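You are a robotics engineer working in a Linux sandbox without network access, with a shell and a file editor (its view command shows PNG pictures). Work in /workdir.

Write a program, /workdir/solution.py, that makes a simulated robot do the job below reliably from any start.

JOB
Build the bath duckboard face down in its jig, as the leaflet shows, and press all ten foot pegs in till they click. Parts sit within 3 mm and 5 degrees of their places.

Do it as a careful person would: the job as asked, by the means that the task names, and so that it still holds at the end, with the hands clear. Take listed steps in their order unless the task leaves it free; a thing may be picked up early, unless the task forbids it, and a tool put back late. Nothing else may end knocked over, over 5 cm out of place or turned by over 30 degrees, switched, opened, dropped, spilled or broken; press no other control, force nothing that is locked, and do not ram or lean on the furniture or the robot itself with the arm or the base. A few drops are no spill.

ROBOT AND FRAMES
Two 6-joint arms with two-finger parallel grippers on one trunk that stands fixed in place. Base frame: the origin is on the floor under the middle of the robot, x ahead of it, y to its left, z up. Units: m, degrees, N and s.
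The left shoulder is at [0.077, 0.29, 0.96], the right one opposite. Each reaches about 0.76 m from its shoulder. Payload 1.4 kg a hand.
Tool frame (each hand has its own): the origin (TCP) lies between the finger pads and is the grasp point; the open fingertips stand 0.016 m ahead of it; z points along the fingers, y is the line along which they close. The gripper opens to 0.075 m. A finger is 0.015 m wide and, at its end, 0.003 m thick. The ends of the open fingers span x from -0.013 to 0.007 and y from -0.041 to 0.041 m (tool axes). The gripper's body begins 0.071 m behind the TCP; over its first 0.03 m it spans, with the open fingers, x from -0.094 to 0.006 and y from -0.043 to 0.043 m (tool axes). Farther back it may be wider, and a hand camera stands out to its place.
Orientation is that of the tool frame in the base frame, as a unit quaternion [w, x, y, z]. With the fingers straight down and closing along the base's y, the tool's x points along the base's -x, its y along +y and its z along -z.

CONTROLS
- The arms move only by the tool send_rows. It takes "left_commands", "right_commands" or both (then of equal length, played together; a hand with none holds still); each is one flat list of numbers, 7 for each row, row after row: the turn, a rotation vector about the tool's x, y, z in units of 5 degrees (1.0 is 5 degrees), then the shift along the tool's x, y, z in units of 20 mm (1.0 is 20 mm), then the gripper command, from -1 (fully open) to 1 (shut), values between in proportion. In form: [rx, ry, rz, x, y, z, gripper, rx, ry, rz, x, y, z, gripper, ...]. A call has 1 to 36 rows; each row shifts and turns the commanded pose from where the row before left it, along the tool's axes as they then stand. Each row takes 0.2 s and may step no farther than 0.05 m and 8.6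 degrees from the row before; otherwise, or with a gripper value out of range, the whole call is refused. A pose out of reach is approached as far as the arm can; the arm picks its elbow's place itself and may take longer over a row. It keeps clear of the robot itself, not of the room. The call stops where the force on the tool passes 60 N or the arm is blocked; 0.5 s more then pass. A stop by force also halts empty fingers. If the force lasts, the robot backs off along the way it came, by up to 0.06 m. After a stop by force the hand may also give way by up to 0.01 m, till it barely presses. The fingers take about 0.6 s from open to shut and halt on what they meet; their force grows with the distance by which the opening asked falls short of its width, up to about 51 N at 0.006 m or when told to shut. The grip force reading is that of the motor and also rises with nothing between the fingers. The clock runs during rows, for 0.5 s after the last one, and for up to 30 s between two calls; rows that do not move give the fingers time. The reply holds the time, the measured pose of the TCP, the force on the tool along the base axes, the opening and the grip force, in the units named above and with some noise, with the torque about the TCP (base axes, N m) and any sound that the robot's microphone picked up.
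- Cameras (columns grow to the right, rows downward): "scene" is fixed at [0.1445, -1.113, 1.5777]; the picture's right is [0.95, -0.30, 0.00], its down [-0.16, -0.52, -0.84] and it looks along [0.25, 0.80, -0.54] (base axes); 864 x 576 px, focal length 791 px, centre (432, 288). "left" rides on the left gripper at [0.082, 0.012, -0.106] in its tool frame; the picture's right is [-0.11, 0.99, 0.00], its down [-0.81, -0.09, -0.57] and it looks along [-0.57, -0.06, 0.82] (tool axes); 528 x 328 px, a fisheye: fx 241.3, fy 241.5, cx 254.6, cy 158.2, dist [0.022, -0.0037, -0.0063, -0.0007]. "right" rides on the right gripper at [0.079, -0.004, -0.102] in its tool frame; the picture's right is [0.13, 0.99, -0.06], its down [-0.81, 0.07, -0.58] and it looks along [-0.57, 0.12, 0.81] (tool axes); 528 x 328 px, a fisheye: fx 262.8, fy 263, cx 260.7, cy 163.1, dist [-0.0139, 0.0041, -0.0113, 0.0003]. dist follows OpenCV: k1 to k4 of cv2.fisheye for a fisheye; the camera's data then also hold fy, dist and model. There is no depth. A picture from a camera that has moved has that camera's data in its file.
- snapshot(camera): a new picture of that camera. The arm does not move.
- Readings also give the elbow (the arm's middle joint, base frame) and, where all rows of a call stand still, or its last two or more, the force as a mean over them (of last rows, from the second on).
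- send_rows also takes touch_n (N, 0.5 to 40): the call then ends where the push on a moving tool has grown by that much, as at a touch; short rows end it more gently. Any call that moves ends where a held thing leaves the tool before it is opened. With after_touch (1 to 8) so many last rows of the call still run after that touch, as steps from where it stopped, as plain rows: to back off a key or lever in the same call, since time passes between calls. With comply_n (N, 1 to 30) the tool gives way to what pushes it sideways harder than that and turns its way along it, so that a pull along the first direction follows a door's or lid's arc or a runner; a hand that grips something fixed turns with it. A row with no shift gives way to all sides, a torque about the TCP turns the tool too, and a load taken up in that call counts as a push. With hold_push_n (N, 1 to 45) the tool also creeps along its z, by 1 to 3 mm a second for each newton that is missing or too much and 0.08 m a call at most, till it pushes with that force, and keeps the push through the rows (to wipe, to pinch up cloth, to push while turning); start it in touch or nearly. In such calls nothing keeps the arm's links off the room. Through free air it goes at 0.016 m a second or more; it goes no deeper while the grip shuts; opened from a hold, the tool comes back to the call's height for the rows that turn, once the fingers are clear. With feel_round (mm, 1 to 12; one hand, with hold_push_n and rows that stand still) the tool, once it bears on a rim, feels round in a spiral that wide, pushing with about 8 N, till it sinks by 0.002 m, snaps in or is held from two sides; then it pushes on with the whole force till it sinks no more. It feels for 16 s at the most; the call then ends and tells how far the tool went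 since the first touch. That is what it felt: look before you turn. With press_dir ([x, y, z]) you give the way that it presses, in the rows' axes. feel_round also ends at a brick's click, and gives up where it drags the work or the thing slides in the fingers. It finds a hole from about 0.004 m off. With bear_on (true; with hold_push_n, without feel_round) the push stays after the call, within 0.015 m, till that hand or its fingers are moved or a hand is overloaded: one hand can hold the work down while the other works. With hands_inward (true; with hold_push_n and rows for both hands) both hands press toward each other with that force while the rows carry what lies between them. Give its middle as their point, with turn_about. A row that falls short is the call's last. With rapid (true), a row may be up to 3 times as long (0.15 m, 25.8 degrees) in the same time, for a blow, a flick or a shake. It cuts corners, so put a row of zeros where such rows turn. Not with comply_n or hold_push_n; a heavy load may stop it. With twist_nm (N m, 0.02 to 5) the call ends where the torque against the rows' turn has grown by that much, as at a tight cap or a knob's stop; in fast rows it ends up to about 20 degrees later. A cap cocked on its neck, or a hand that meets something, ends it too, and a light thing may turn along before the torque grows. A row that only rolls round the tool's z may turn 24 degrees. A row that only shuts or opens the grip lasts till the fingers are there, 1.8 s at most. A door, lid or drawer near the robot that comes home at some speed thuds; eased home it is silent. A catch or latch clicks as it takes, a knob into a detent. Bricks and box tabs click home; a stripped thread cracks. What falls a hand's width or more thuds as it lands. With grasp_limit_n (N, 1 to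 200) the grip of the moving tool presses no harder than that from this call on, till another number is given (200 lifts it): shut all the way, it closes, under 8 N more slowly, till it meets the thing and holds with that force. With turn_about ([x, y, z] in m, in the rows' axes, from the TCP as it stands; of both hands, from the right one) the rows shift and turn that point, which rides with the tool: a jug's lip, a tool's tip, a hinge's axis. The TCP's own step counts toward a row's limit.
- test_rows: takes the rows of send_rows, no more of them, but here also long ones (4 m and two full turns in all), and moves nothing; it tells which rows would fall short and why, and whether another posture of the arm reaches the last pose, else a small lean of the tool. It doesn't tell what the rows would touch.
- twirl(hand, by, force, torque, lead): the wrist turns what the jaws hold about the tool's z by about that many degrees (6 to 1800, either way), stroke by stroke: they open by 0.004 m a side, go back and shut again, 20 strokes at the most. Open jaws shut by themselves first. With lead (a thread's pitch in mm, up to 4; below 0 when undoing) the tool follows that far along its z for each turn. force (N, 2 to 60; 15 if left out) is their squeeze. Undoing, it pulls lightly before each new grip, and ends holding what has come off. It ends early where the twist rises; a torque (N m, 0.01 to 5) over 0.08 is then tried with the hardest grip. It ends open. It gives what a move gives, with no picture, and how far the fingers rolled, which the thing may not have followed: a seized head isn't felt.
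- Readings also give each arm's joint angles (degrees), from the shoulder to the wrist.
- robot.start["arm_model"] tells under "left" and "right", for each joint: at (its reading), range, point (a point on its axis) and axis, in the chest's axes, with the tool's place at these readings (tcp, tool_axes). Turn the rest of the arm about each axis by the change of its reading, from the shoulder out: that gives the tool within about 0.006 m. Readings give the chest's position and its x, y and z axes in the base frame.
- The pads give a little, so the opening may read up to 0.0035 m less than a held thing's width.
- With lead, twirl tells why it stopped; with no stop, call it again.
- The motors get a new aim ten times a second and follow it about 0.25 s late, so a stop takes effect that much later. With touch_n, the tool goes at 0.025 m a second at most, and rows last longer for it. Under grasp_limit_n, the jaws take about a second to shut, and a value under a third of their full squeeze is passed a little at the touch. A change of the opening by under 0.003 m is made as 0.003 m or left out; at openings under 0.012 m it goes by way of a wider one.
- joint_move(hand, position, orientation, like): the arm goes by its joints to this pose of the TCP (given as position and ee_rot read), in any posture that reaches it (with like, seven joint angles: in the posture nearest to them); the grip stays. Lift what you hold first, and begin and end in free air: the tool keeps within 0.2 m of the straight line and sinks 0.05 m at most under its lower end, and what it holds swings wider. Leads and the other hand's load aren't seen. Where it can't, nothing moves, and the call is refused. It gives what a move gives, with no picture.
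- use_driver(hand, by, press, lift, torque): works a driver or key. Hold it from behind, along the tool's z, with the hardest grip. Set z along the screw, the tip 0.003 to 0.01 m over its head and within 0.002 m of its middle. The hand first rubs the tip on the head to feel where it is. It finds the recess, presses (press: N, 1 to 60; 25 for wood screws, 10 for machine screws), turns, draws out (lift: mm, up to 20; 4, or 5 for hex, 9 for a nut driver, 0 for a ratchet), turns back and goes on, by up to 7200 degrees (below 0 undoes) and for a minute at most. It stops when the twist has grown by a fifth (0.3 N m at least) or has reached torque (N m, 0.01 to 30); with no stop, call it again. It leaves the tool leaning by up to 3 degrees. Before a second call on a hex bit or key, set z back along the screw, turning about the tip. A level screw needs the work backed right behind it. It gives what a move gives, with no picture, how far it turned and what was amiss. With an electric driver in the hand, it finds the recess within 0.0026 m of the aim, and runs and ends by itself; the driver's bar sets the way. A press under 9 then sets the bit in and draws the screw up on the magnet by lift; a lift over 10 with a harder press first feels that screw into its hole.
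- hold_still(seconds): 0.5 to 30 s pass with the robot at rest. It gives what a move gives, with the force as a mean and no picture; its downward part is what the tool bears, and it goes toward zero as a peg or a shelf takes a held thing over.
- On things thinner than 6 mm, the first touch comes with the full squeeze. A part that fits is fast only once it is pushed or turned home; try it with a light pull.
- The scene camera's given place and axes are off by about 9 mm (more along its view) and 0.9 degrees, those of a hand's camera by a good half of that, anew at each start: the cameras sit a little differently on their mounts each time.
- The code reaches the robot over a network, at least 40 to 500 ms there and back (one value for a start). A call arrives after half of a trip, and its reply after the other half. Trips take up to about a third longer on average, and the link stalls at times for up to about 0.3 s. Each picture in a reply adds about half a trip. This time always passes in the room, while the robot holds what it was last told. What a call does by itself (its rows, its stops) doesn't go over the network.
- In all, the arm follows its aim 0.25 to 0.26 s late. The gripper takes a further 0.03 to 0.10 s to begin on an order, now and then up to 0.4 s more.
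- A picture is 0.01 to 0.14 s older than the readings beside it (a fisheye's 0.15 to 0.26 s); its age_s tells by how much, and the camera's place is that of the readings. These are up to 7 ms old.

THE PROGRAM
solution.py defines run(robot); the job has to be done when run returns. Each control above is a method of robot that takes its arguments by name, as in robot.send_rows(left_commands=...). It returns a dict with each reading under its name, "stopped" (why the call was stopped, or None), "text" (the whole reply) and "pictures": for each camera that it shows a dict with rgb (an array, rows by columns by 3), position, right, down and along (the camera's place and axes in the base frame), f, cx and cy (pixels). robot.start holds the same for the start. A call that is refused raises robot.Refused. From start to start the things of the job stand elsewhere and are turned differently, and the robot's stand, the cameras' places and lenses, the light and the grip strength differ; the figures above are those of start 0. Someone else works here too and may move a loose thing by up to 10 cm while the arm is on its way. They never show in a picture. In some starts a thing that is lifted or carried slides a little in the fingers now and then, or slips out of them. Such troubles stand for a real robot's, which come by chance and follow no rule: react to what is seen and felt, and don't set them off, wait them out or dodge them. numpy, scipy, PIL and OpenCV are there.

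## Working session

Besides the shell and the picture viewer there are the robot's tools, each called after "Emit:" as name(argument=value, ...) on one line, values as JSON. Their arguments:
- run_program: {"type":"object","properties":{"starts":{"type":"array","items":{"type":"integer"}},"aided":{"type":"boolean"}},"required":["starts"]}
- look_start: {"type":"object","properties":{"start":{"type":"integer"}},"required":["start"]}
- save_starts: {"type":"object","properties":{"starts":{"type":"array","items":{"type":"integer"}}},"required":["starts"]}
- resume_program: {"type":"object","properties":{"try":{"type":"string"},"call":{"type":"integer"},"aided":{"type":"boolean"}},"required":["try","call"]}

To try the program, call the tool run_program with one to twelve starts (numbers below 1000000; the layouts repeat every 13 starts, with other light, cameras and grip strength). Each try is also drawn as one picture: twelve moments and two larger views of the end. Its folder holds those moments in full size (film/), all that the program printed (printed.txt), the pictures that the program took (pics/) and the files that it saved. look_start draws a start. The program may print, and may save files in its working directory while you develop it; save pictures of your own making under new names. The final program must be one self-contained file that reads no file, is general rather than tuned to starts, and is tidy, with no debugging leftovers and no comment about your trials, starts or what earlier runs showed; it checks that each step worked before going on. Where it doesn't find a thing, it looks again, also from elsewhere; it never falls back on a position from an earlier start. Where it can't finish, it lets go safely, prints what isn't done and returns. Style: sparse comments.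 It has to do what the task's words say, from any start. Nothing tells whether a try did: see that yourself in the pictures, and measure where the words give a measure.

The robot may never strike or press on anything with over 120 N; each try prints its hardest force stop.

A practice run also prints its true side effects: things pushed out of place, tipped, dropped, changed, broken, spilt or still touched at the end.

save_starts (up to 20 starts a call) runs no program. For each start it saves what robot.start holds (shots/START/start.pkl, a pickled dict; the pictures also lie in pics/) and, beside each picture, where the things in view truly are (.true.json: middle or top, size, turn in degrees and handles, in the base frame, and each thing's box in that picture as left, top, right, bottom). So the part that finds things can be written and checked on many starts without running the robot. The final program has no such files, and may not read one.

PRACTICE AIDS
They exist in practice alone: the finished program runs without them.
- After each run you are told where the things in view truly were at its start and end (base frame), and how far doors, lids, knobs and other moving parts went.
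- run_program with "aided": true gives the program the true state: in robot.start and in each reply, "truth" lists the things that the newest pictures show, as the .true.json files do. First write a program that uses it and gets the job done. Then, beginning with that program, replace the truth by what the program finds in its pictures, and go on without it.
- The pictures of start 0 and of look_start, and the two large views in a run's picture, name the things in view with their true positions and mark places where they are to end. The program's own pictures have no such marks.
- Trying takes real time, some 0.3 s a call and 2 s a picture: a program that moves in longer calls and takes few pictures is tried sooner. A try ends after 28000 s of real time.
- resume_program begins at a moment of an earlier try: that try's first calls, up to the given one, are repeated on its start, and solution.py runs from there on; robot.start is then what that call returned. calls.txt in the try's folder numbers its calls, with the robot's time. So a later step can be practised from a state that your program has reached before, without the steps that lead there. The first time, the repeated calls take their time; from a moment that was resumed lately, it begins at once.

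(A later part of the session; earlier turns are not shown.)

View /workdir/v/a.png

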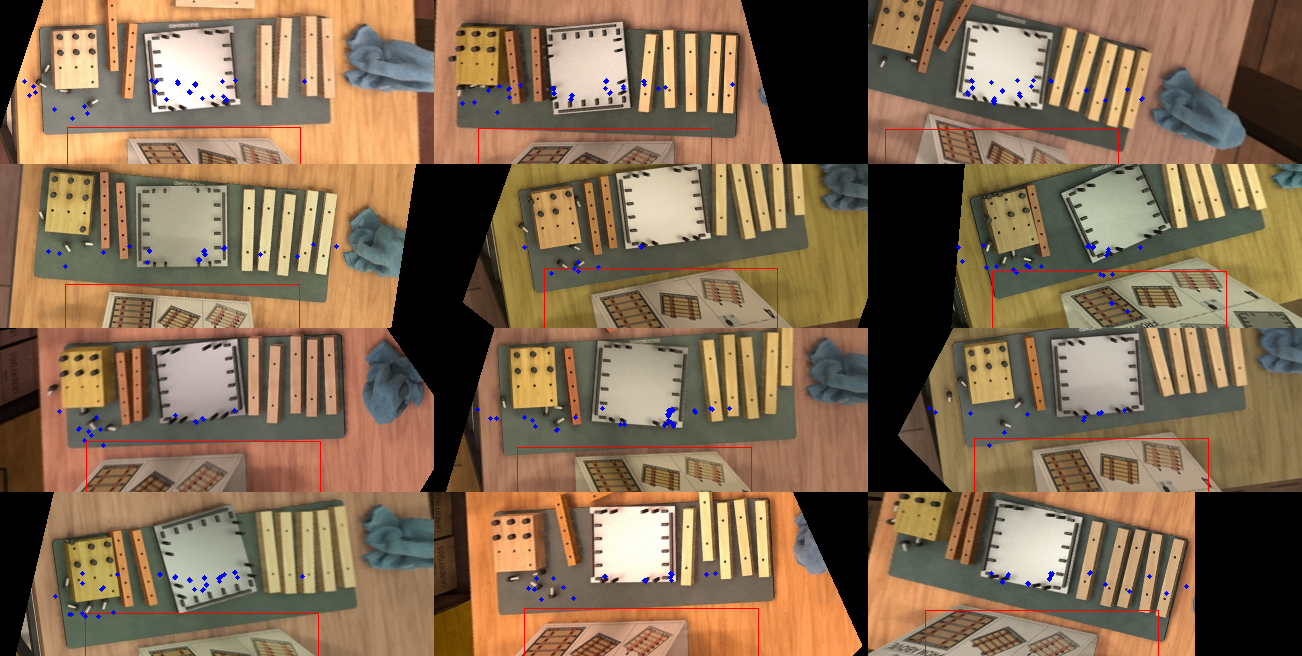

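```bash
cd /workdir && wc -l src/{kin,cam,shapes,fit,find,belief,arm,plan,world,job,pegs,main}.py && cat src/world.py
```

```text
   133 src/kin.py
    55 src/cam.py
   160 src/shapes.py
    89 src/fit.py
   296 src/find.py
   102 src/belief.py
   131 src/arm.py
    90 src/plan.py
   317 src/world.py
   419 src/job.py
   382 src/pegs.py
    23 src/main.py
  2197 total


class Bench:
    """The two arms, what they know of the things on the table, and how they get about and look."""

    def __init__(self, robot):
        self.robot = robot
        self.belief = Belief(View(robot.start["pictures"]["scene"]).T)
        self.arms = [Arm(robot, side, self.belief) for side in BASES]
        for arm in self.arms:
            self.belief.mounts[arm.side] = inv(arm.aim) @ View(robot.start["pictures"][arm.side]).T
        self.things = [solid([0.34, 0.86, 0.12], shift([0, 0, 0.81]))]
        self.jig, self.jig_lost = None, True
        self.berth = np.eye(4)  # where the jig first stood, in its own frame

    @property
    def scale(self):
        return self.belief.scale

    @property
    def level(self):
        return self.belief.level

    def all_of(self, *kinds):
        return [thing for thing in self.things if thing.kind in kinds]

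    def lumps_of(self, *kinds):
        return [lump for thing in self.all_of(*kinds) for lump in thing.lumps()]

    def forget(self, stale):
        self.things = [thing for thing in self.things if thing not in stale]

    def other(self, arm):
        return self.arms[arm is self.arms[0]]

    def nearest(self, point):
        return min(self.arms, key=lambda arm: norm(point - BASES[arm.side]))

    def gap(self, poses, width, skip=(), floor=None):
        things = [thing for thing in self.things if thing not in skip]
        return clearance(poses, hand_balls(width), things, self.level if floor is None else floor)

    def aloft(self, poses):
        return self.gap(poses, OPEN, floor=self.level + 0.04) > 0.02

    def arch(self, arm, q):
        """A path to motor angles that clears the things."""
        balls = hand_balls(arm.width)
        if arm.held:
            load = np.concatenate(Thing("load", arm.held.shape, arm.hold).lumps())
            balls = np.r_[balls, np.c_[load, np.zeros(len(load))]]
        things = [thing for thing in self.things if thing is not arm.held]
        things.append(solid([0.2, 0.11, 0.2], self.other(arm).T @ shift(-0.13 * UP)))
        best = None
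        for rise, fold in ((0, 0), (4, 0), (8, 0), (14, 0), (14, 12), (22, 22), (35, 35), (25, 0)):
            detour = np.array([0, -rise, fold, 0, 0, 0]) * DEG
            count = int(norm((np.abs(q - arm.goal) + 2 * np.abs(detour)) * [2, 2, 1.5, 1, 1, 1]) / (7 * DEG)) + 3
            t = (1 - np.cos(np.linspace(0, np.pi, min(count, 33))))[:, None] / 2
            path = arm.goal + t * (q - arm.goal) + detour * np.abs(np.sin(np.pi * t)) ** 0.7
            gaps = clearance(np.array([self.belief.hand(arm.side, step) for step in path]), balls, things, self.level)
            short = (np.minimum(0.035, np.minimum(gaps[0] + 0.04 * t, gaps[-1] + 0.04 * (1 - t)))[:, 0] - gaps).max()
            if best is None or short < best[0]:
                best = short, path
            if short < 0.004:
                break
        return best[1][1:]

    def swing(self, arm, q, fade=False):
        for _ in range(2):
            if arm.adrift:
                arm.resync()
            arm.follow(self.arch(arm, q), fade=fade)
            if np.abs(arm.q - q).max() < 4 * DEG:
                return
            note("ASTRAY", arm.side, q / DEG, (arm.q - q) / DEG, arm.bias / DEG)
            arm.adrift = True
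        raise Failure("the arm does not get where it is sent")

    def rest(self, arm, turn=60):
        return np.array([turn if arm.side == "left" else -turn, 0, 95, 80, 0, 0]) * DEG

    def park(self, arm, turn=60):
        if np.abs(arm.q - self.rest(arm, turn)).max() > 5 * DEG:
            self.swing(arm, self.rest(arm, turn))

    def travel(self, arm, T):
        if not self.other(arm).held:
            self.park(self.other(arm))
        self.swing(arm, arm.motors(T), fade=True)
        arm.learn(0.55)

    def arm_lumps(self, side, q):
        T, ball = self.belief.hand(side, q), unit(np.r_[CORNERS, np.eye(3), -np.eye(3)])
        chain = [BASES[side] - 0.08 * UP, *joints_at(side, q), apply(T, [-0.04, 0, -0.07])]
        lumps = [np.r_[a + 0.055 * ball, b + 0.055 * ball] for a, b in zip(chain, chain[1:])]
        hand = apply(T, np.r_[hand_balls(OPEN)[:, :3], [0.08, 0, -0.12] + 0.03 * ball])
        return lumps + [np.r_[chain[-1] + 0.07 * ball, hand]]

    def picture(self, name):
        return View(self.robot.snapshot(camera=name)["pictures"][name])

    def locate(self, view, arm=None, state=None, width=None, count=600):
        """Masks the robot in a view, and corrects the camera's pose by the jig where that shows."""
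        name = arm.side if arm else "scene"
        state = state or (arm and (arm.q, arm.way))
        view.T = self.belief.camera(name, state)
        lumps = [lump for other in self.arms if other is not arm for lump in self.arm_lumps(other.side, other.q)]
        if arm:
            lumps += [apply(self.belief.hand(name, *state), lump) for lump in hand_lumps(width or arm.width)]
            if arm.held:
                arm.held.T = arm.T @ arm.hold
        view = view.without(lumps)
        view.on_jig = any(self.sight_jig(view, name, state, count, *landmark) for landmark in self.landmarks())
        view.T = self.belief.camera(name, state)
        keep(self, view)
        return view

    def landmarks(self):
        """Shapes that tell the jig's place, each with the things that may hide it."""
        if self.jig:
            yield self.jig.shape, self.all_of("slat", "batten", "peg")
        if self.all_of("peg"):
            yield jig_shape(self.scale, filled=True), self.all_of("peg")

    def sight_jig(self, view, name, state, count, shape, others):
        """Learns from the jig's edges in a view; at a second try, allows for its having been pushed."""
        least = 0.6
        for slack in (0, 0.006):
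            belief = copy.deepcopy(self.belief)
            belief.loosen_jig(slack)
            H, doubt = belief.expect(name, state)
            found = search(view, shape, self.jig.T, doubt, others, 3000 if slack else count)
            note("  jig" if not slack else "  slack", name, found.support, found.count, found.step * U6, (found.step @ inv(doubt) @ found.step))
            if found.support < least or found.count < (36 if slack or found.support < 0.7 else 25):
                least = max(0.68, found.support + 0.15)
                self.jig_lost |= 0 < found.support < min(0.43, found.count / 55)
            elif slack or found.step @ inv(doubt) @ found.step < 16:
                self.belief.loosen_jig(slack)
                self.belief.update(H, doubt, found)
                self.follow_jig()
                self.jig_lost = False
                return True
        return False

    def follow_jig(self):
        before = self.jig.T
        riders = [thing for thing in self.all_of("slat", "batten", "peg") if self.in_jig(thing)]
        self.jig.T, self.jig.shape = self.belief.jig(), jig_shape(self.scale)
        for thing in riders:
            thing.T = self.jig.T @ inv(before) @ thing.T

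    def in_jig(self, thing):
        return (np.abs(apply(inv(self.jig.T), thing.place)) < [0.12, 0.11, 0.07]).all()

    def look(self, arm):
        return self.locate(self.picture(arm.side), arm)

    def viewpoint(self, arm, point, distance, yaw=None):
        """A tool pose from which the hand's camera looks down on a point, clear of the fingers."""
        squints = np.array([0, -25, 25] if distance < 0.2 else [0]) * DEG
        turn, tilt, lean, squint = choices(np.arange(-180, 180, 10) * DEG, np.arange(-30, 41, 5) * DEG,
                                           np.arange(-40, 41, 10) * DEG, squints)
        R, ray = tool_axes(turn, tilt, lean), about(0, squint) @ about(1, -20 * DEG) @ UP
        ray = (R @ ray[..., None])[..., 0]
        slant = np.arccos(np.clip(-ray[:, 2], -1, 1))
        for reach in distance + np.arange(0, 0.25, 0.03):
            poses = pose(R, point - R @ self.belief.mounts[arm.side][:3, 3] - reach * ray)
            costs = 3 * slant ** 2 + 0.3 * (np.abs(lean) + np.abs(squint) + strain(arm, poses, 0))
            costs += 0.1 * np.abs(arm.motors(poses) - arm.q).max(1) if yaw is None else 0.6 * np.abs(wrap(turn - yaw))
            best, _ = cheapest(costs, lambda some: np.where(self.aloft(poses[some]), 0, np.inf))
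            if best is not None:
                return poses[best]
        raise Failure("no place to look from")

    def look_at(self, arm, point, distance=0.24, yaw=None):
        self.travel(arm, self.viewpoint(arm, point, distance, yaw))
        return self.look(arm)

    def refit(self, view, thing, spread, least=0.6, count=300):
        """Corrects a thing's pose if it shows well enough; returns the fit's support, or else 0."""
        others = [other for other in self.all_of("jig", "block", "slat", "batten", "peg") if other is not thing]
        found = search(view, thing.shape, thing.T, spread, others, count)
        if thing.kind == "batten" and not self.all_of("peg"):
            # A row of holes also fits, though less well, a hole or two along.
            for T in found.T @ shift(np.outer([-2, -1, 1, 2], [PITCH * self.scale, 0, 0])):
                rival = fit(view, thing.shape, T, [1, 1, 1, 2, 2, 2], others)
                if rival.support > 0.85 and merit(rival) > max(1.15 * merit(found), 36):
                    note("RIVAL", found.support, found.count, rival.support, rival.count)
                    found = rival
        note("  refit", thing.kind, found.support, found.count, found.step * U6)
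        if found.support <= least or found.count <= 15:
            return 0
        thing.T = found.T
        return found.support

    def see_held(self, arm, *spreads):
        """Corrects the held thing's place in the fingers; a wider spread counts only if it fits much better."""
        view, least = self.look(arm), 0.65
        if arm.width < 0.002:
            raise Failure("it is no longer in the hand")
        arm.held.T = arm.T @ arm.hold
        for spread in spreads:
            if least < 1:
                least = max(least, self.refit(view, arm.held, spread, least) + 0.15)
        arm.hold = inv(arm.T) @ arm.held.T
        return view

    def let_go(self, arm, room=0.007):
        arm.held = None
        arm.grip(np.clip(arm.width + room, PAST_HEAD, OPEN))
        arm.rise(max(0.01, self.level + 0.08 - arm.T[2, 3]))

    def overviews(self):
        """Scene pictures, with the arms turned out of the way first one way and then others."""
        probe = View(self.robot.start["pictures"]["scene"])
        area = probe.project(np.mgrid[0.28:0.7:0.03, -0.5:0.65:0.03, self.level:self.level + 0.01].reshape(3, -1).T)
        turns, weight = (60, 40, 80, 100, 20, 0), np.ones(len(area))
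        hidden = [np.array([sample(probe.without(self.arm_lumps(arm.side, self.rest(arm, turn))).usable, area) < 0.5
                            for turn in turns]) for arm in self.arms]
        for _ in range(2):
            picks = [(masks @ weight + 2 * np.arange(len(turns))).argmin() for masks in hidden]
            for arm, pick in zip(self.arms, picks):
                self.park(arm, turns[pick])
            weight += 20 * (hidden[0][picks[0]] | hidden[1][picks[1]])
            yield self.locate(self.picture("scene"))

    def views(self):
        """Ever more pictures of the whole table: the scene camera's, then the hands'."""
        yield from self.overviews()
        for x, y in itertools.product((0.52, 0.36), (0.1, 0.3, 0.5, 0.65, -0.1, -0.3, -0.45)):
            with contextlib.suppress(Failure):
                yield self.look_at(self.arms[y < 0], np.array([x, y, self.level]), 0.33)

    def seek_jig(self):
        """Finds the jig, at the start and whenever it has not been where it was expected."""
        views, berth = self.views(), self.jig and self.jig.T @ self.berth
        while self.jig_lost:
            note("MOVED")
            view = next(views, None)
            if view is None:
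                raise Failure("the jig was not found")
            if self.jig_lost and (found := find_jig(view, self.level, self.scale)).support > 0.38 and found.count > 100:
                if not self.jig:
                    self.jig = Thing("jig", None, found.T)
                    leaflet = solid([0.2, 0.7, 0.3], shift(found.T[:3, 3] + [0.29, 0, 0.19]))
                    self.things += [self.jig, leaflet]
                self.belief.put_jig(pose(found.T[:3, :3], view.on_level(found.T[:3, 3], self.level + PLATE)))
                self.follow_jig()
                self.locate(self.picture("scene"))
        if berth is not None:
            self.berth = inv(self.jig.T) @ berth

    def till_jig_shows(self):
        """Has a move to the jig and a look at it repeated if the jig was no longer there."""
        self.belief.loosen_jig(0.0003)
        yield
        if self.jig_lost:
            self.seek_jig()
            yield

    def find_mount(self, arm, shots):
        """Corrects the place of the hand's camera by the outline of the fingers."""
        for view, _, _ in shots:
            view.T = self.belief.mounts[arm.side]
        doubt = covariance([0.4, 0.4, 0.4, 5, 4, 5])
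        guesses = [search(view, finger_shape(width), np.eye(4), doubt, count=3000).T for view, _, width in shots]
        T = max(guesses, key=lambda guess: sum(fit(view, finger_shape(width), guess, doubt / 100, reaches=(2,)).count
                                               for view, _, width in shots))
        fits = [fit(view, finger_shape(width), np.eye(4), doubt, reaches=(3, 2, 2), step=six(T))
                for view, _, width in shots]
        step = np.linalg.solve(inv(doubt) + sum(found.information for found in fits),
                               sum((found.information + inv(doubt)) @ found.step for found in fits))
        note("mount", arm.side, step * U6, [found.support for found in fits])
        self.belief.mounts[arm.side] = inv(nudge(step)) @ self.belief.mounts[arm.side]

    def first_looks(self, arm):
        """Looks at the jig from high up, with several openings of the fingers; returns how often it showed."""
        outward = np.arctan2(*(self.jig.place - BASES[arm.side])[1::-1])
        shots, seen = [], 0
        for opening, distance, turn in ((0.075, 0.30, 0), (0.048, 0.25, -70), (0.021, 0.22, 0), (0.036, 0.25, 70)):
            arm.opening = opening
            self.travel(arm, self.viewpoint(arm, self.jig.place, distance, outward + turn * DEG))
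            shots.append((self.picture(arm.side), (arm.q, arm.way), arm.width))
        self.find_mount(arm, shots)
        for view, state, width in shots:
            self.belief.moved(arm.side, 30 * DEG)
            seen += self.locate(view, arm, state, width, 6000).on_jig
        return seen

    def calibrate(self, arm):
        """Learns the arm's errors from views of the jig, at last from those that tell most."""
        for _ in range(4):
            self.seek_jig()
            with contextlib.suppress(Failure):
                if self.first_looks(arm) > 2 and not self.jig_lost:
                    poses = self.far_poses(arm)
                    for _ in range(min(4, len(poses))):
                        gains = [np.linalg.det(self.belief.expect(arm.side, (arm.motors(T), 0))[1]) for T in poses]
                        self.travel(arm, poses.pop(np.argmax(gains)))
                        self.look(arm)
                    if not self.jig_lost:
                        return
        raise Failure("the jig was not seen from the hand")

    def far_poses(self, arm):
        """Tool poses from all over the arm's range in which its camera has the jig in view."""
        view = View(self.robot.start["pictures"][arm.side])

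        def shown(T):
            view.T = T @ self.belief.mounts[arm.side]
            return len(trace(view, self.jig.shape, self.jig.T)[0])

        x, y, yaw, tilt = choices(np.arange(-0.27, 0.01, 0.09), np.arange(-0.36, 0.25, 0.12),
                                  np.arange(0, 360, 30) * DEG, np.array([-35, 15, 55]) * DEG)
        poses = pose(tool_axes(yaw, tilt), self.jig.place + np.c_[x, y, 0 * x + 0.11])
        poses = poses[(strain(arm, poses) < 1) & (np.abs(arm.motors(poses)[:, 0]) < 55 * DEG)]
        return [T for T in poses[self.aloft(poses)] if shown(T) > 150]
```

```bash
cd /workdir && cat src/pegs.py src/main.py
```

```text
Hop = collections.namedtuple("Hop", "peg arm grasp opening goal")
ANGLES, HOLDS = 72, 74
TILTS = np.arange(-35, 61, 5) * DEG
LEANS = np.arange(-24, 25, 8) * DEG
Pinch = collections.namedtuple("Pinch", "along low opening lengthwise drawback")
PINCHES = [Pinch(0.0, 0.0, 0.032, False, 0.0),  # round the head
           Pinch(0.011, 0.001, 0.046, True, 2.0),  # from head to tip
           Pinch(0.015, 0.003, 0.020, False, 1.5),  # round the shank
           Pinch(0.0, 0.012, 0.026, True, 2.0)]  # by the head's faces, above the shank
PINCHED, PIVOTED = [1, 2.2, 0.1, 2, 0.5, 2], [2, 10, 0.1, 3, 0.5, 5]
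GRIP_DEPTH = 0.002  # how far the fingertips reach past the middle of a head that is to be pressed


def level_frame(T):
    """A level frame at a peg's head that turns with a lying peg."""
    return pose(about(2, 0 if stance(T) else np.arctan2(-T[1, 2], -T[0, 2])), apply(T, HEAD))


def peg_grasps(T, scale, cramped):
    """Sets of tool poses round a peg, each with its opening, its costs and the holds that result.

    A hold is the peg's angle in the fingers in steps of 5 degrees; in the last two they close along it.
    """
    frame, tip, way = level_frame(T), -T[:3, 2], stance(T)
    cramped = cramped and not way
    for along, low, opening, lengthwise, drawback in PINCHES[:1 if way else 4 if cramped else 2]:
        yaw, tilt, lean, aside = choices(np.arange(0, 360, 10 if way else 15 if cramped else 90) * DEG,
                                         TILTS[TILTS >= 0] if way > 0 else TILTS, [0] if way else LEANS,
                                         [0, -0.004, 0.004] if cramped else [0])
        R = frame[:3, :3] @ tool_axes(yaw, tilt, lean)
        local = tip @ R
        skew = np.abs(np.arcsin(np.minimum(np.abs(local[:, 1]), 1)) / DEG - 90 * lengthwise)
        angle = np.arctan2(local[:, 0], local[:, 2]) / DEG
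        ahead = (np.abs(angle) < 63) & (not lengthwise)
        keep = (skew < 40) & (~ahead | ((skew < 10) & (along == 0)))
        back = np.where(ahead & (way == 0), GRIP_DEPTH - (local @ (fingertips(0) - PADS).T).max(1), along)
        middle = frame[:3, 3] + np.outer(back, tip) + np.outer(aside, frame[:3, 1])
        poses = tips_at(R, middle, frame[2, 3] + (-GRIP_DEPTH if way else low - scale * HEAD_R), opening)
        costs = (drawback + (lean / (12 * DEG)) ** 2 + (skew / 20) ** 2 + 50 * np.abs(aside)
                 + 0.3 * (tilt / (30 * DEG) - 0.6) ** 2 + (np.maximum(tilt / DEG - (50 if way else 40), 0) / 6) ** 2)
        holds = np.where(lengthwise, ANGLES + (local[:, 1] > 0), np.round(angle / 5).astype(int) % ANGLES)
        yield poses[keep], opening, costs[keep], holds[keep]


class Pegger(Builder):
    """Brings the pegs to their holes and presses them home."""

    def __init__(self, robot):
        super().__init__(robot)
        self.home, self.clicked, self.presses = {}, 0, collections.Counter()
        self.sweep = None

    @property
    def tip(self):
        return -PEG_L * self.scale * UP

    def sockets(self):
        return [(bar, hole * self.scale) for bar in self.all_of("batten") if self.in_jig(bar) for hole in BATTEN_HOLES]

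    def mouth(self, index):
        bar, hole = self.sockets()[index]
        return apply(bar.T, hole)

    def open_sockets(self):
        return [k for k in range(len(self.sockets())) if k not in self.home]

    def socket_of(self, peg):
        """The number of the hole in which a peg stands, or None."""
        for k in self.open_sockets():
            sunk = self.mouth(k)[2] - apply(peg.T, self.tip)[2]
            if stance(peg.T) > 0 and norm((peg.place - self.mouth(k))[:2]) < 0.007 and sunk > 0.007:
                return k
        return None

    def loose_pegs(self):
        return [peg for peg in self.all_of("peg") if peg not in self.home.values()]

    def note_pegs(self, view, focus=np.inf):
        """Adds the pegs that a view shows; those near its focus count as seen well."""
        if not any(self.refit(view, block, [0.2, 0.2, 1.5, 3, 3, 0.5]) or len(trace(view, block.shape, block.T)[0]) < 40
                   for block in self.all_of("block")):
            self.note_block(view)
        shape, things = PegShape(self.scale), self.all_of("jig", "block", "slat", "batten")
        guesses = [*usual_pegs(view, self.scale, self.level, things, map(self.mouth, self.open_sockets())),
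                   *(leaning_pegs(view, self.scale, self.level, things) if self.sweep else ())]
        for found in find_pegs(view, shape, guesses, things, self.all_of("peg")):
            peg = Thing("peg", shape, found.T)
            peg.doubt = 1.5 * inv(found.information)
            at_block = stance(peg.T) > 0 and found.count >= 24 and not self.in_jig(peg)
            peg.sure = at_block or norm((peg.place - focus)[:2]) < 0.04
            note("found peg", "ULD"[1 - stance(peg.T)], apply(peg.T, HEAD) * 1000, -peg.T[:3, 2], found.support, found.count)
            self.things.append(peg)

    def inspect(self, point, distance=0.17):
        """Looks closely at a spot and notes anew what lies there."""
        point = np.minimum(point, [1, 1, self.level + 0.03])
        self.forget([peg for peg in self.loose_pegs() if norm((peg.place - point)[:2]) < 0.03])
        self.note_pegs(self.look_at(self.nearest(point), point, distance), point)

    def views_of(self, kind):
        for x, y in ((0.04, 0), (0, -0.08), (0.11, 0), (0, 0.08), (-0.08, 0)):
            for point in [apply(thing.T, [x, y, 0]) for thing in self.all_of(kind)]:
                with contextlib.suppress(Failure):
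                    yield self.look_at(self.nearest(point), point, 0.25 if kind == "block" else 0.2)

    def survey_pegs(self):
        """Makes sure of the pegs that are known; while none of them is promising, looks ever farther afield."""
        while True:
            if doubtful := [peg for peg in self.loose_pegs() if not peg.sure]:
                self.inspect(apply(doubtful[0].T, 2 * HEAD))
                continue
            if any(self.snags_at(peg.T) < 2 for peg in self.loose_pegs()):
                return
            self.sweep = self.sweep or itertools.chain(self.views_of("block"), self.overviews(), self.views_of("jig"),
                                                       self.views(), self.views_of("block"), self.views())
            if not (view := next(self.sweep, None)):
                return
            self.note_pegs(view)

    def peg_lay_bys(self):
        """Poses for a lying peg on the free table between the arms."""
        spots = np.c_[(*choices([0.29, 0.26, 0.33], [-0.08, 0.08, 0.0], [self.level - MAT + HEAD_R * self.scale]),)]
        fixed = [thing for thing in self.things if thing.kind != "peg"]
        room = np.minimum(*(np.minimum(clearance(shift(spots), np.zeros((1, 4)), things, 0) - enough, 0)
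                            for things, enough in ((fixed, 0.069), (self.things, 0.04))))
        roomiest = spots[np.argsort(-room, kind="stable")[:2]]
        return [lying(spot, yaw * DEG, self.scale) for spot in roomiest for yaw in range(0, 360, 15)]

    def posture(self, arm, poses):
        q = arm.motors(poses)
        return strain(arm, poses) + 0.1 * q[..., 4] ** 2 + 0.05 * q[..., 5] ** 2

    def grip_costs(self, arm, T, real):
        """For each hold, the cost of the best hand round a peg at this pose, and that hand's pose and opening."""
        table, best = np.full(HOLDS, np.inf), {}
        floor = min(apply(T, HEAD)[2] - HEAD_R, self.level) - 0.004
        skip = [] if real else self.loose_pegs()
        for poses, opening, costs, holds in peg_grasps(T, self.scale, real):
            costs = costs + self.posture(arm, poses) + real * self.reluctance(T, holds)
            able = np.flatnonzero(np.isfinite(costs))
            costs[able] += crowding(self.gap(poses[able], opening, skip, floor) + 0.0015, 0.0055) * 2
            for k in able:
                if costs[k] < table[holds[k]]:
                    table[holds[k]], best[holds[k]] = costs[k], (inv(level_frame(T)) @ poses[k], opening)
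        return table, best

    def next_hop(self):
        """Shares the pegs out among the holes; returns the first carry of the cheapest route."""
        pegs, lay_bys, empty = self.loose_pegs(), self.peg_lay_bys(), self.open_sockets()
        stations = [peg.T for peg in pegs] + lay_bys + [shift(self.mouth(k) + HEAD_H * self.scale * UP) for k in empty]
        first, last = len(pegs), len(pegs) + len(lay_bys)
        grips = [[self.grip_costs(arm, T, k < first) for k, T in enumerate(stations)] for arm in self.arms]
        takes = np.array([[table for table, _ in row] for row in grips])

        def hop(source, costs, goal):
            side, hold = np.unravel_index(costs.argmin(), costs.shape)
            return Hop(pegs[source], self.arms[side], *grips[side][source][1][hold], goal)

        for source, peg in enumerate(pegs):
            if self.socket_of(peg) is not None and np.isfinite(takes[:, source].min()):
                return hop(source, takes[:, source], self.socket_of(peg))
        puts = takes.copy()
        slanted = [np.roll(takes[:, first:last, :ANGLES], k, 2) + 0.2 * k * k for k in range(-4, 5)]
        puts[:, first:last, :ANGLES] = np.min(slanted, 0)
        puts[:, :first] = takes[:, last:] = np.inf
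        puts[:, last:] += [[30 * self.presses[k]] for k in empty]
        carries = takes[:, :, None] + puts[:, None] + 4
        carries[:, [k for k, peg in enumerate(pegs) if self.in_jig(peg)], last:] = np.inf
        hops = carries.min((0, 3))
        routes = csgraph.shortest_path(hops)
        totals = np.minimum(routes[:first, last:], 1000)
        # The arms press least hard at the far holes, so these come first, while the parts can still give.
        far = [100 * max(norm((self.mouth(k) - BASES[self.nearest(self.mouth(k)).side])[:2]), 0.55) for k in empty]
        source, socket = min(zip(*linear_sum_assignment(totals)), key=lambda pair: (totals - far)[pair])
        note("routes", [totals[pair] for pair in zip(*linear_sum_assignment(totals))])
        if totals[source, socket] == 1000:
            self.forget(pegs)
            raise Failure("no peg is within reach")
        target = (hops[source] + routes[:, last + socket]).argmin()
        return hop(source, carries[:, source, target], (lay_bys + empty)[target - first])

    def see_peg(self, view, peg):
        """Makes sure of a peg's place, unless something stands in the way."""
        others = [thing for thing in self.all_of("jig", "block", "slat", "batten", "peg") if thing is not peg]
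        shown, whole = (len(trace(view, peg.shape, peg.T, screens)[0]) for screens in (others, ()))
        if self.socket_of(peg) is not None:
            self.see_standing(view, peg, self.socket_of(peg))
        elif stance(peg.T) or shown > 0.7 * whole > 18:
            doubt = peg.doubt + covariance([2, 2, 0, 1.5, 1.5, 1.5])
            if not self.refit(view, peg, doubt, 0.55) and self.snags_at(peg.T) < 2:
                raise Failure("the peg is not where it was")

    def see_standing(self, view, peg, index):
        """Finds how far a peg sticks out of its hole."""
        self.refit(view, self.sockets()[index][0], [0.2, 0.1, 0.2, 0.5, 0.5, 0.3])
        peg.T = shift(self.mouth(index) + (HEAD_H + 0.005) * UP)
        if not self.refit(view, peg, [2, 2, 0.1, 0.7, 0.7, 5], 0.55):
            raise Failure("the peg is not in its hole")

    def take_peg(self, arm, peg, grasp, opening):
        def over(height):
            return shift(height * UP) @ level_frame(peg.T) @ grasp

        arm.opening = opening
        self.travel(arm, over(0.03))
        self.see_peg(self.look(arm), peg)
        arm.settle(over(0.014 if stance(peg.T) > 0 else 0.02))
        arm.slide(over(0 if stance(peg.T) > 0 else -0.004))
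        note("at grasp", six(inv(over(0)) @ arm.T) * U6, "dz", (arm.T - over(0))[2, 3] * 1000)
        if norm((arm.T - over(0))[:3, 3]) > 0.012:
            raise Failure("the hand did not get to the peg")
        arm.grip(0)
        note("closed", arm.width * 1000)
        if arm.width < 0.002:
            raise Failure("the fingers did not close on the peg")
        local = inv(arm.T) @ peg.T
        lengthwise = arm.width > 0.022 or 0.0058 < arm.width < 0.011
        axis = unit(local[:3, 2] * ([0, 1, 0] if lengthwise else [1, 0, 1]) + [1e-6, 0, 0])
        across = unit(np.cross([0, 1, 0], axis))
        R = np.c_[across, np.cross(axis, across), axis]
        pivot = self.tip / 2 if arm.width > 0.022 else HEAD
        arm.held, arm.hold = peg, pose(R, apply(local, pivot) * [1, 0, 1] - R @ pivot)
        note("hold", apply(arm.hold, HEAD) * 1000, np.arctan2(-arm.hold[0, 2], -arm.hold[2, 2]) / DEG)

    def draw_out(self, arm):
        """Lifts the held peg clear; a dither frees one that binds in the block."""
        start = arm.T
        arm.lift(0.036)
        for height in (0.036, 0.045, 0.06, 0.0):
            note("drawn", (arm.T - start)[:3, 3] * 1000)
            if (arm.T - start)[2, 3] > 0.029:
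                return
            arm.glide(shift(height * UP) @ start)
        arm.held = None
        raise Failure("the peg sticks fast")

    def put_axes(self, arm, T, pivot, leans, floor):
        """The best tool axes that bring the held peg to a pose, leant about a point of it if need be."""
        roll, lean = choices(np.arange(0, 360, 5) * DEG, np.array(leans) * DEG)
        poses = T @ shift(pivot) @ pose(about(2, roll) @ about(1, lean), np.zeros(3)) @ shift(-pivot) @ inv(arm.hold)
        costs = self.posture(arm, poses) + (lean / (6 * DEG)) ** 2 + (poses[:, 2, 1] / 0.25) ** 2
        opening = arm.width + 0.008
        best, cost = cheapest(costs, lambda some: crowding(self.gap(poses[some], opening, [arm.held], floor), 0.004))
        if best is None:
            raise Failure("the peg cannot be put there as it is held")
        note("put", cost, "tilt", -np.arcsin(poses[best, 2, 0]) / DEG, "lean", lean[best] / DEG, "q", arm.motors(poses[best]) / DEG)
        return poses[best]

    def lay_peg(self, arm, T):
        peg, floor = arm.held, self.level - MAT
        tool = self.put_axes(arm, T, HEAD, range(-90, 91, 5), floor - 0.008)
        lowest = min(apply(tool @ arm.hold, self.tip)[2], apply(tool, hand_balls(arm.width)[:, :3])[:, 2].min(), floor)
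        tool = shift((floor - lowest) * UP) @ tool
        self.travel(arm, shift(0.02 * UP) @ tool)
        arm.slide(shift(-0.002 * UP) @ tool)
        peg.T, arm.held = arm.T @ arm.hold, None
        note("laid", (arm.T - tool)[:3, 3] * 1000, apply(peg.T, HEAD) * 1000, -peg.T[:3, 2])
        arm.grip(arm.width + 0.004)
        arm.grip(max(arm.width + 0.006, PAST_HEAD))
        arm.lift(0.03)
        self.inspect(apply(peg.T, 2 * HEAD))

    def insert(self, arm, index):
        """Sets the held peg's shank into a hole, trying where the hole most likely is after each miss."""
        bar = self.sockets()[index][0]

        def plan():
            home = shift(self.mouth(index) + (HEAD_H + 0.002) * UP)
            R = self.put_axes(arm, home, self.tip, range(-6, 7, 2), self.level)[:3, :3]
            return R, about(2, arm.motors(pose(R, self.mouth(index)))[0])

        def over(offset, height):
            return pose(R, self.mouth(index) + axes @ [*offset, height] - R @ apply(arm.hold, self.tip))

        def miss():
            return (apply(arm.T @ arm.hold, self.tip) - self.mouth(index)) @ axes

        for _ in self.till_jig_shows():
            R, axes = plan()
            self.travel(arm, over((0, 0), 0.03))
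            self.refit(self.see_held(arm, PINCHED), bar, [0.2, 0.1, 0.2, 0.5, 0.5, 0.3])
        note("hold", apply(arm.hold, HEAD) * 1000, np.arctan2(-arm.hold[0, 2], -arm.hold[2, 2]) / DEG)
        R, axes = plan()
        spots = np.mgrid[-18:19, -8:9].transpose(1, 2, 0) * 0.0005
        chance, drift = 1 / (1 + ((spots / [0.003, 0.0013]) ** 2).sum(2)) ** 2, np.array([0.001, 0.0])
        for attempt in range(18):
            aim = spots.reshape(-1, 2)[ndimage.gaussian_filter(chance, 2).argmax()]
            arm.settle(over(aim - drift, 0.007))
            if attempt % 4 == 0:
                view = self.see_held(arm, [0.5, 1.5, 0.1, 0.5, 0.3, 0.5], PIVOTED if attempt else PINCHED)
                self.refit(view, bar, [0.1, 0.1, 0.1, 0.5, 0.5, 0.3])
                note("hold", apply(arm.hold, HEAD) * 1000, np.arctan2(-arm.hold[0, 2], -arm.hold[2, 2]) / DEG)
            above = miss()
            arm.slide(over(aim - drift, -0.008))
            landed = miss()
            note("try", aim * 1000, drift * 1000, "above", above * 1000, "landed", landed * 1000)
            if landed[2] < -0.0015:
                arm.bear(over(landed[:2], -0.006), [3, 5, 7, 7, 7], 1.2)
                note("deeper", miss() * 1000)
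                if miss()[2] < -0.007:
                    return
            # A tip that misses skids outward, so the hole is nowhere along its track.
            track = np.linspace([min(landed[0], aim[0]), landed[1]], landed[:2], 6)
            chance *= 1 - 0.75 * np.exp(-(norm(spots[:, :, None] - track, axis=3).min(2) / 0.0013) ** 4)
            drift += 0.45 * np.clip(landed[:2] - aim, -0.003, [0.0012, 0.003])
            arm.lift(0.007)
        raise Failure("the peg did not go into its hole")

    def press(self, arm, index):
        """Presses the held peg ever harder till it clicks, twisting it to and fro so that it does not bind."""
        peg, arm.held, before = arm.held, None, arm.clicks
        top = (arm.T @ arm.hold)[:3, 3]
        twist = about(2, 12 * DEG * np.sin(np.arange(1, 13) * np.pi / 6))
        poses = pose(twist, [*top[:2], self.mouth(index)[2] + HEAD_H + 0.002]) @ shift(-top) @ arm.T
        self.presses[index] += 1
        with contextlib.suppress(Failure):
            for force in (15, 19, 22, 24, 24, 27, 27, 31):
                arm.bear(poses, np.full(len(poses), force), 1.0)
                note("push", force, ((arm.T @ arm.hold)[:3, 3] - self.mouth(index) - HEAD_H * UP) @ about(2, arm.q[0]) * 1000, arm.reply[arm.side + "_force"] @ about(2, arm.q[0]), true("peg", top), arm.clicks - before)
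                if arm.clicks > before:
                    break
            arm.bear(poses[-1], force * np.array([1, 1, 0.55, 0.3, 0.1, 0.03]))
        peg.T = arm.T @ arm.hold
        note("eased", (peg.place - self.mouth(index) - HEAD_H * UP) * 1000)
        if arm.clicks == before and self.refit(self.look(arm), peg, PIVOTED, 0.7) and self.socket_of(peg) is None:
            arm.held, arm.hold = peg, inv(arm.T) @ peg.T
            raise Failure("the peg is not in its hole")
        peg.T = shift(self.mouth(index) + (HEAD_H + 0.005) * UP)
        arm.grip(0.03)
        arm.lift(0.025)

    def release_peg(self, arm, peg):
        """Lays down a peg that is still held, or else just draws the hand back."""
        peg.sure = False
        if arm.held:
            peg.T = arm.T @ arm.hold
        if arm.held and arm.width > 0.002:
            with contextlib.suppress(Failure):
                arm.lift(0.03)
                spot = max(self.peg_lay_bys(), key=lambda T: T[0, 2] - norm(T[:3, 3] - BASES[arm.side]))
                return self.lay_peg(arm, spot)
        with contextlib.suppress(Failure):
            self.let_go(arm, 0.012)

    def move_peg(self, peg, arm, grasp, opening, goal):
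        note("HOP", "ULD"[1 - stance(peg.T)], peg.place * 1000, arm.side, "tilt", -np.arcsin(grasp[2, 0]) / DEG, "lean", np.arcsin(grasp[2, 1]) / DEG, "open", opening * 1000, goal if isinstance(goal, int) else "lay-by")
        source, before, standing = peg.place, arm.clicks, self.socket_of(peg) is not None
        try:
            self.take_peg(arm, peg, grasp, opening)
            if not standing:
                self.draw_out(arm)
                if not isinstance(goal, int):
                    return self.lay_peg(arm, goal)
                if not 0.011 < arm.width < 0.02:
                    raise Failure("the peg is not held by its head")
                self.insert(arm, goal)
            self.press(arm, goal)
        except Failure as trouble:
            note("FAILED", trouble, arm.width * 1000)
            self.snags.append(source)
            self.release_peg(arm, peg)
        if isinstance(goal, int) and (arm.clicks > before or self.presses[goal] > 4):
            self.home[goal], peg.T, self.sweep = peg, shift(self.mouth(goal) + HEAD_H * self.scale * UP), None
            self.clicked += arm.clicks > before
            checkpoint(self, f"peg{len(self.home)}")

    def press_all(self):
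        for view in self.views_of("block"):
            self.note_pegs(view)
            if len(self.all_of("peg")) >= len(self.sockets()):
                break
        for _ in range(60):
            if not self.open_sockets():
                return
            self.restore_jig()
            with contextlib.suppress(Failure):
                self.survey_pegs()
                if not self.loose_pegs():
                    return
                self.move_peg(*self.next_hop())


def run(robot):
    job = Pegger(robot)
    try:
        job.seek_jig()
        for arm in job.arms:
            job.calibrate(arm)
        job.lay_all("slat")
        job.lay_all("batten")
        job.press_all()
    except Exception as trouble:
        note(traceback.format_exc())
        print("Stopped:", trouble)
    for arm in job.arms:
        with contextlib.suppress(Failure, robot.Refused):
            if arm.held:
                job.recover(arm)
            job.park(arm)
    missing = {kind: job.seated(kind).count(None) if job.jig else "all" for kind in ("slat", "batten")}
    missing["peg"] = 2 * len(BATTEN_HOLES) - job.clicked
    undone = [f"{count} {kind}(s)" for kind, count in missing.items() if count]
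    print("Not in place: " + ", ".join(undone) if undone else "The duckboard is built, and all ten pegs have clicked.")
```

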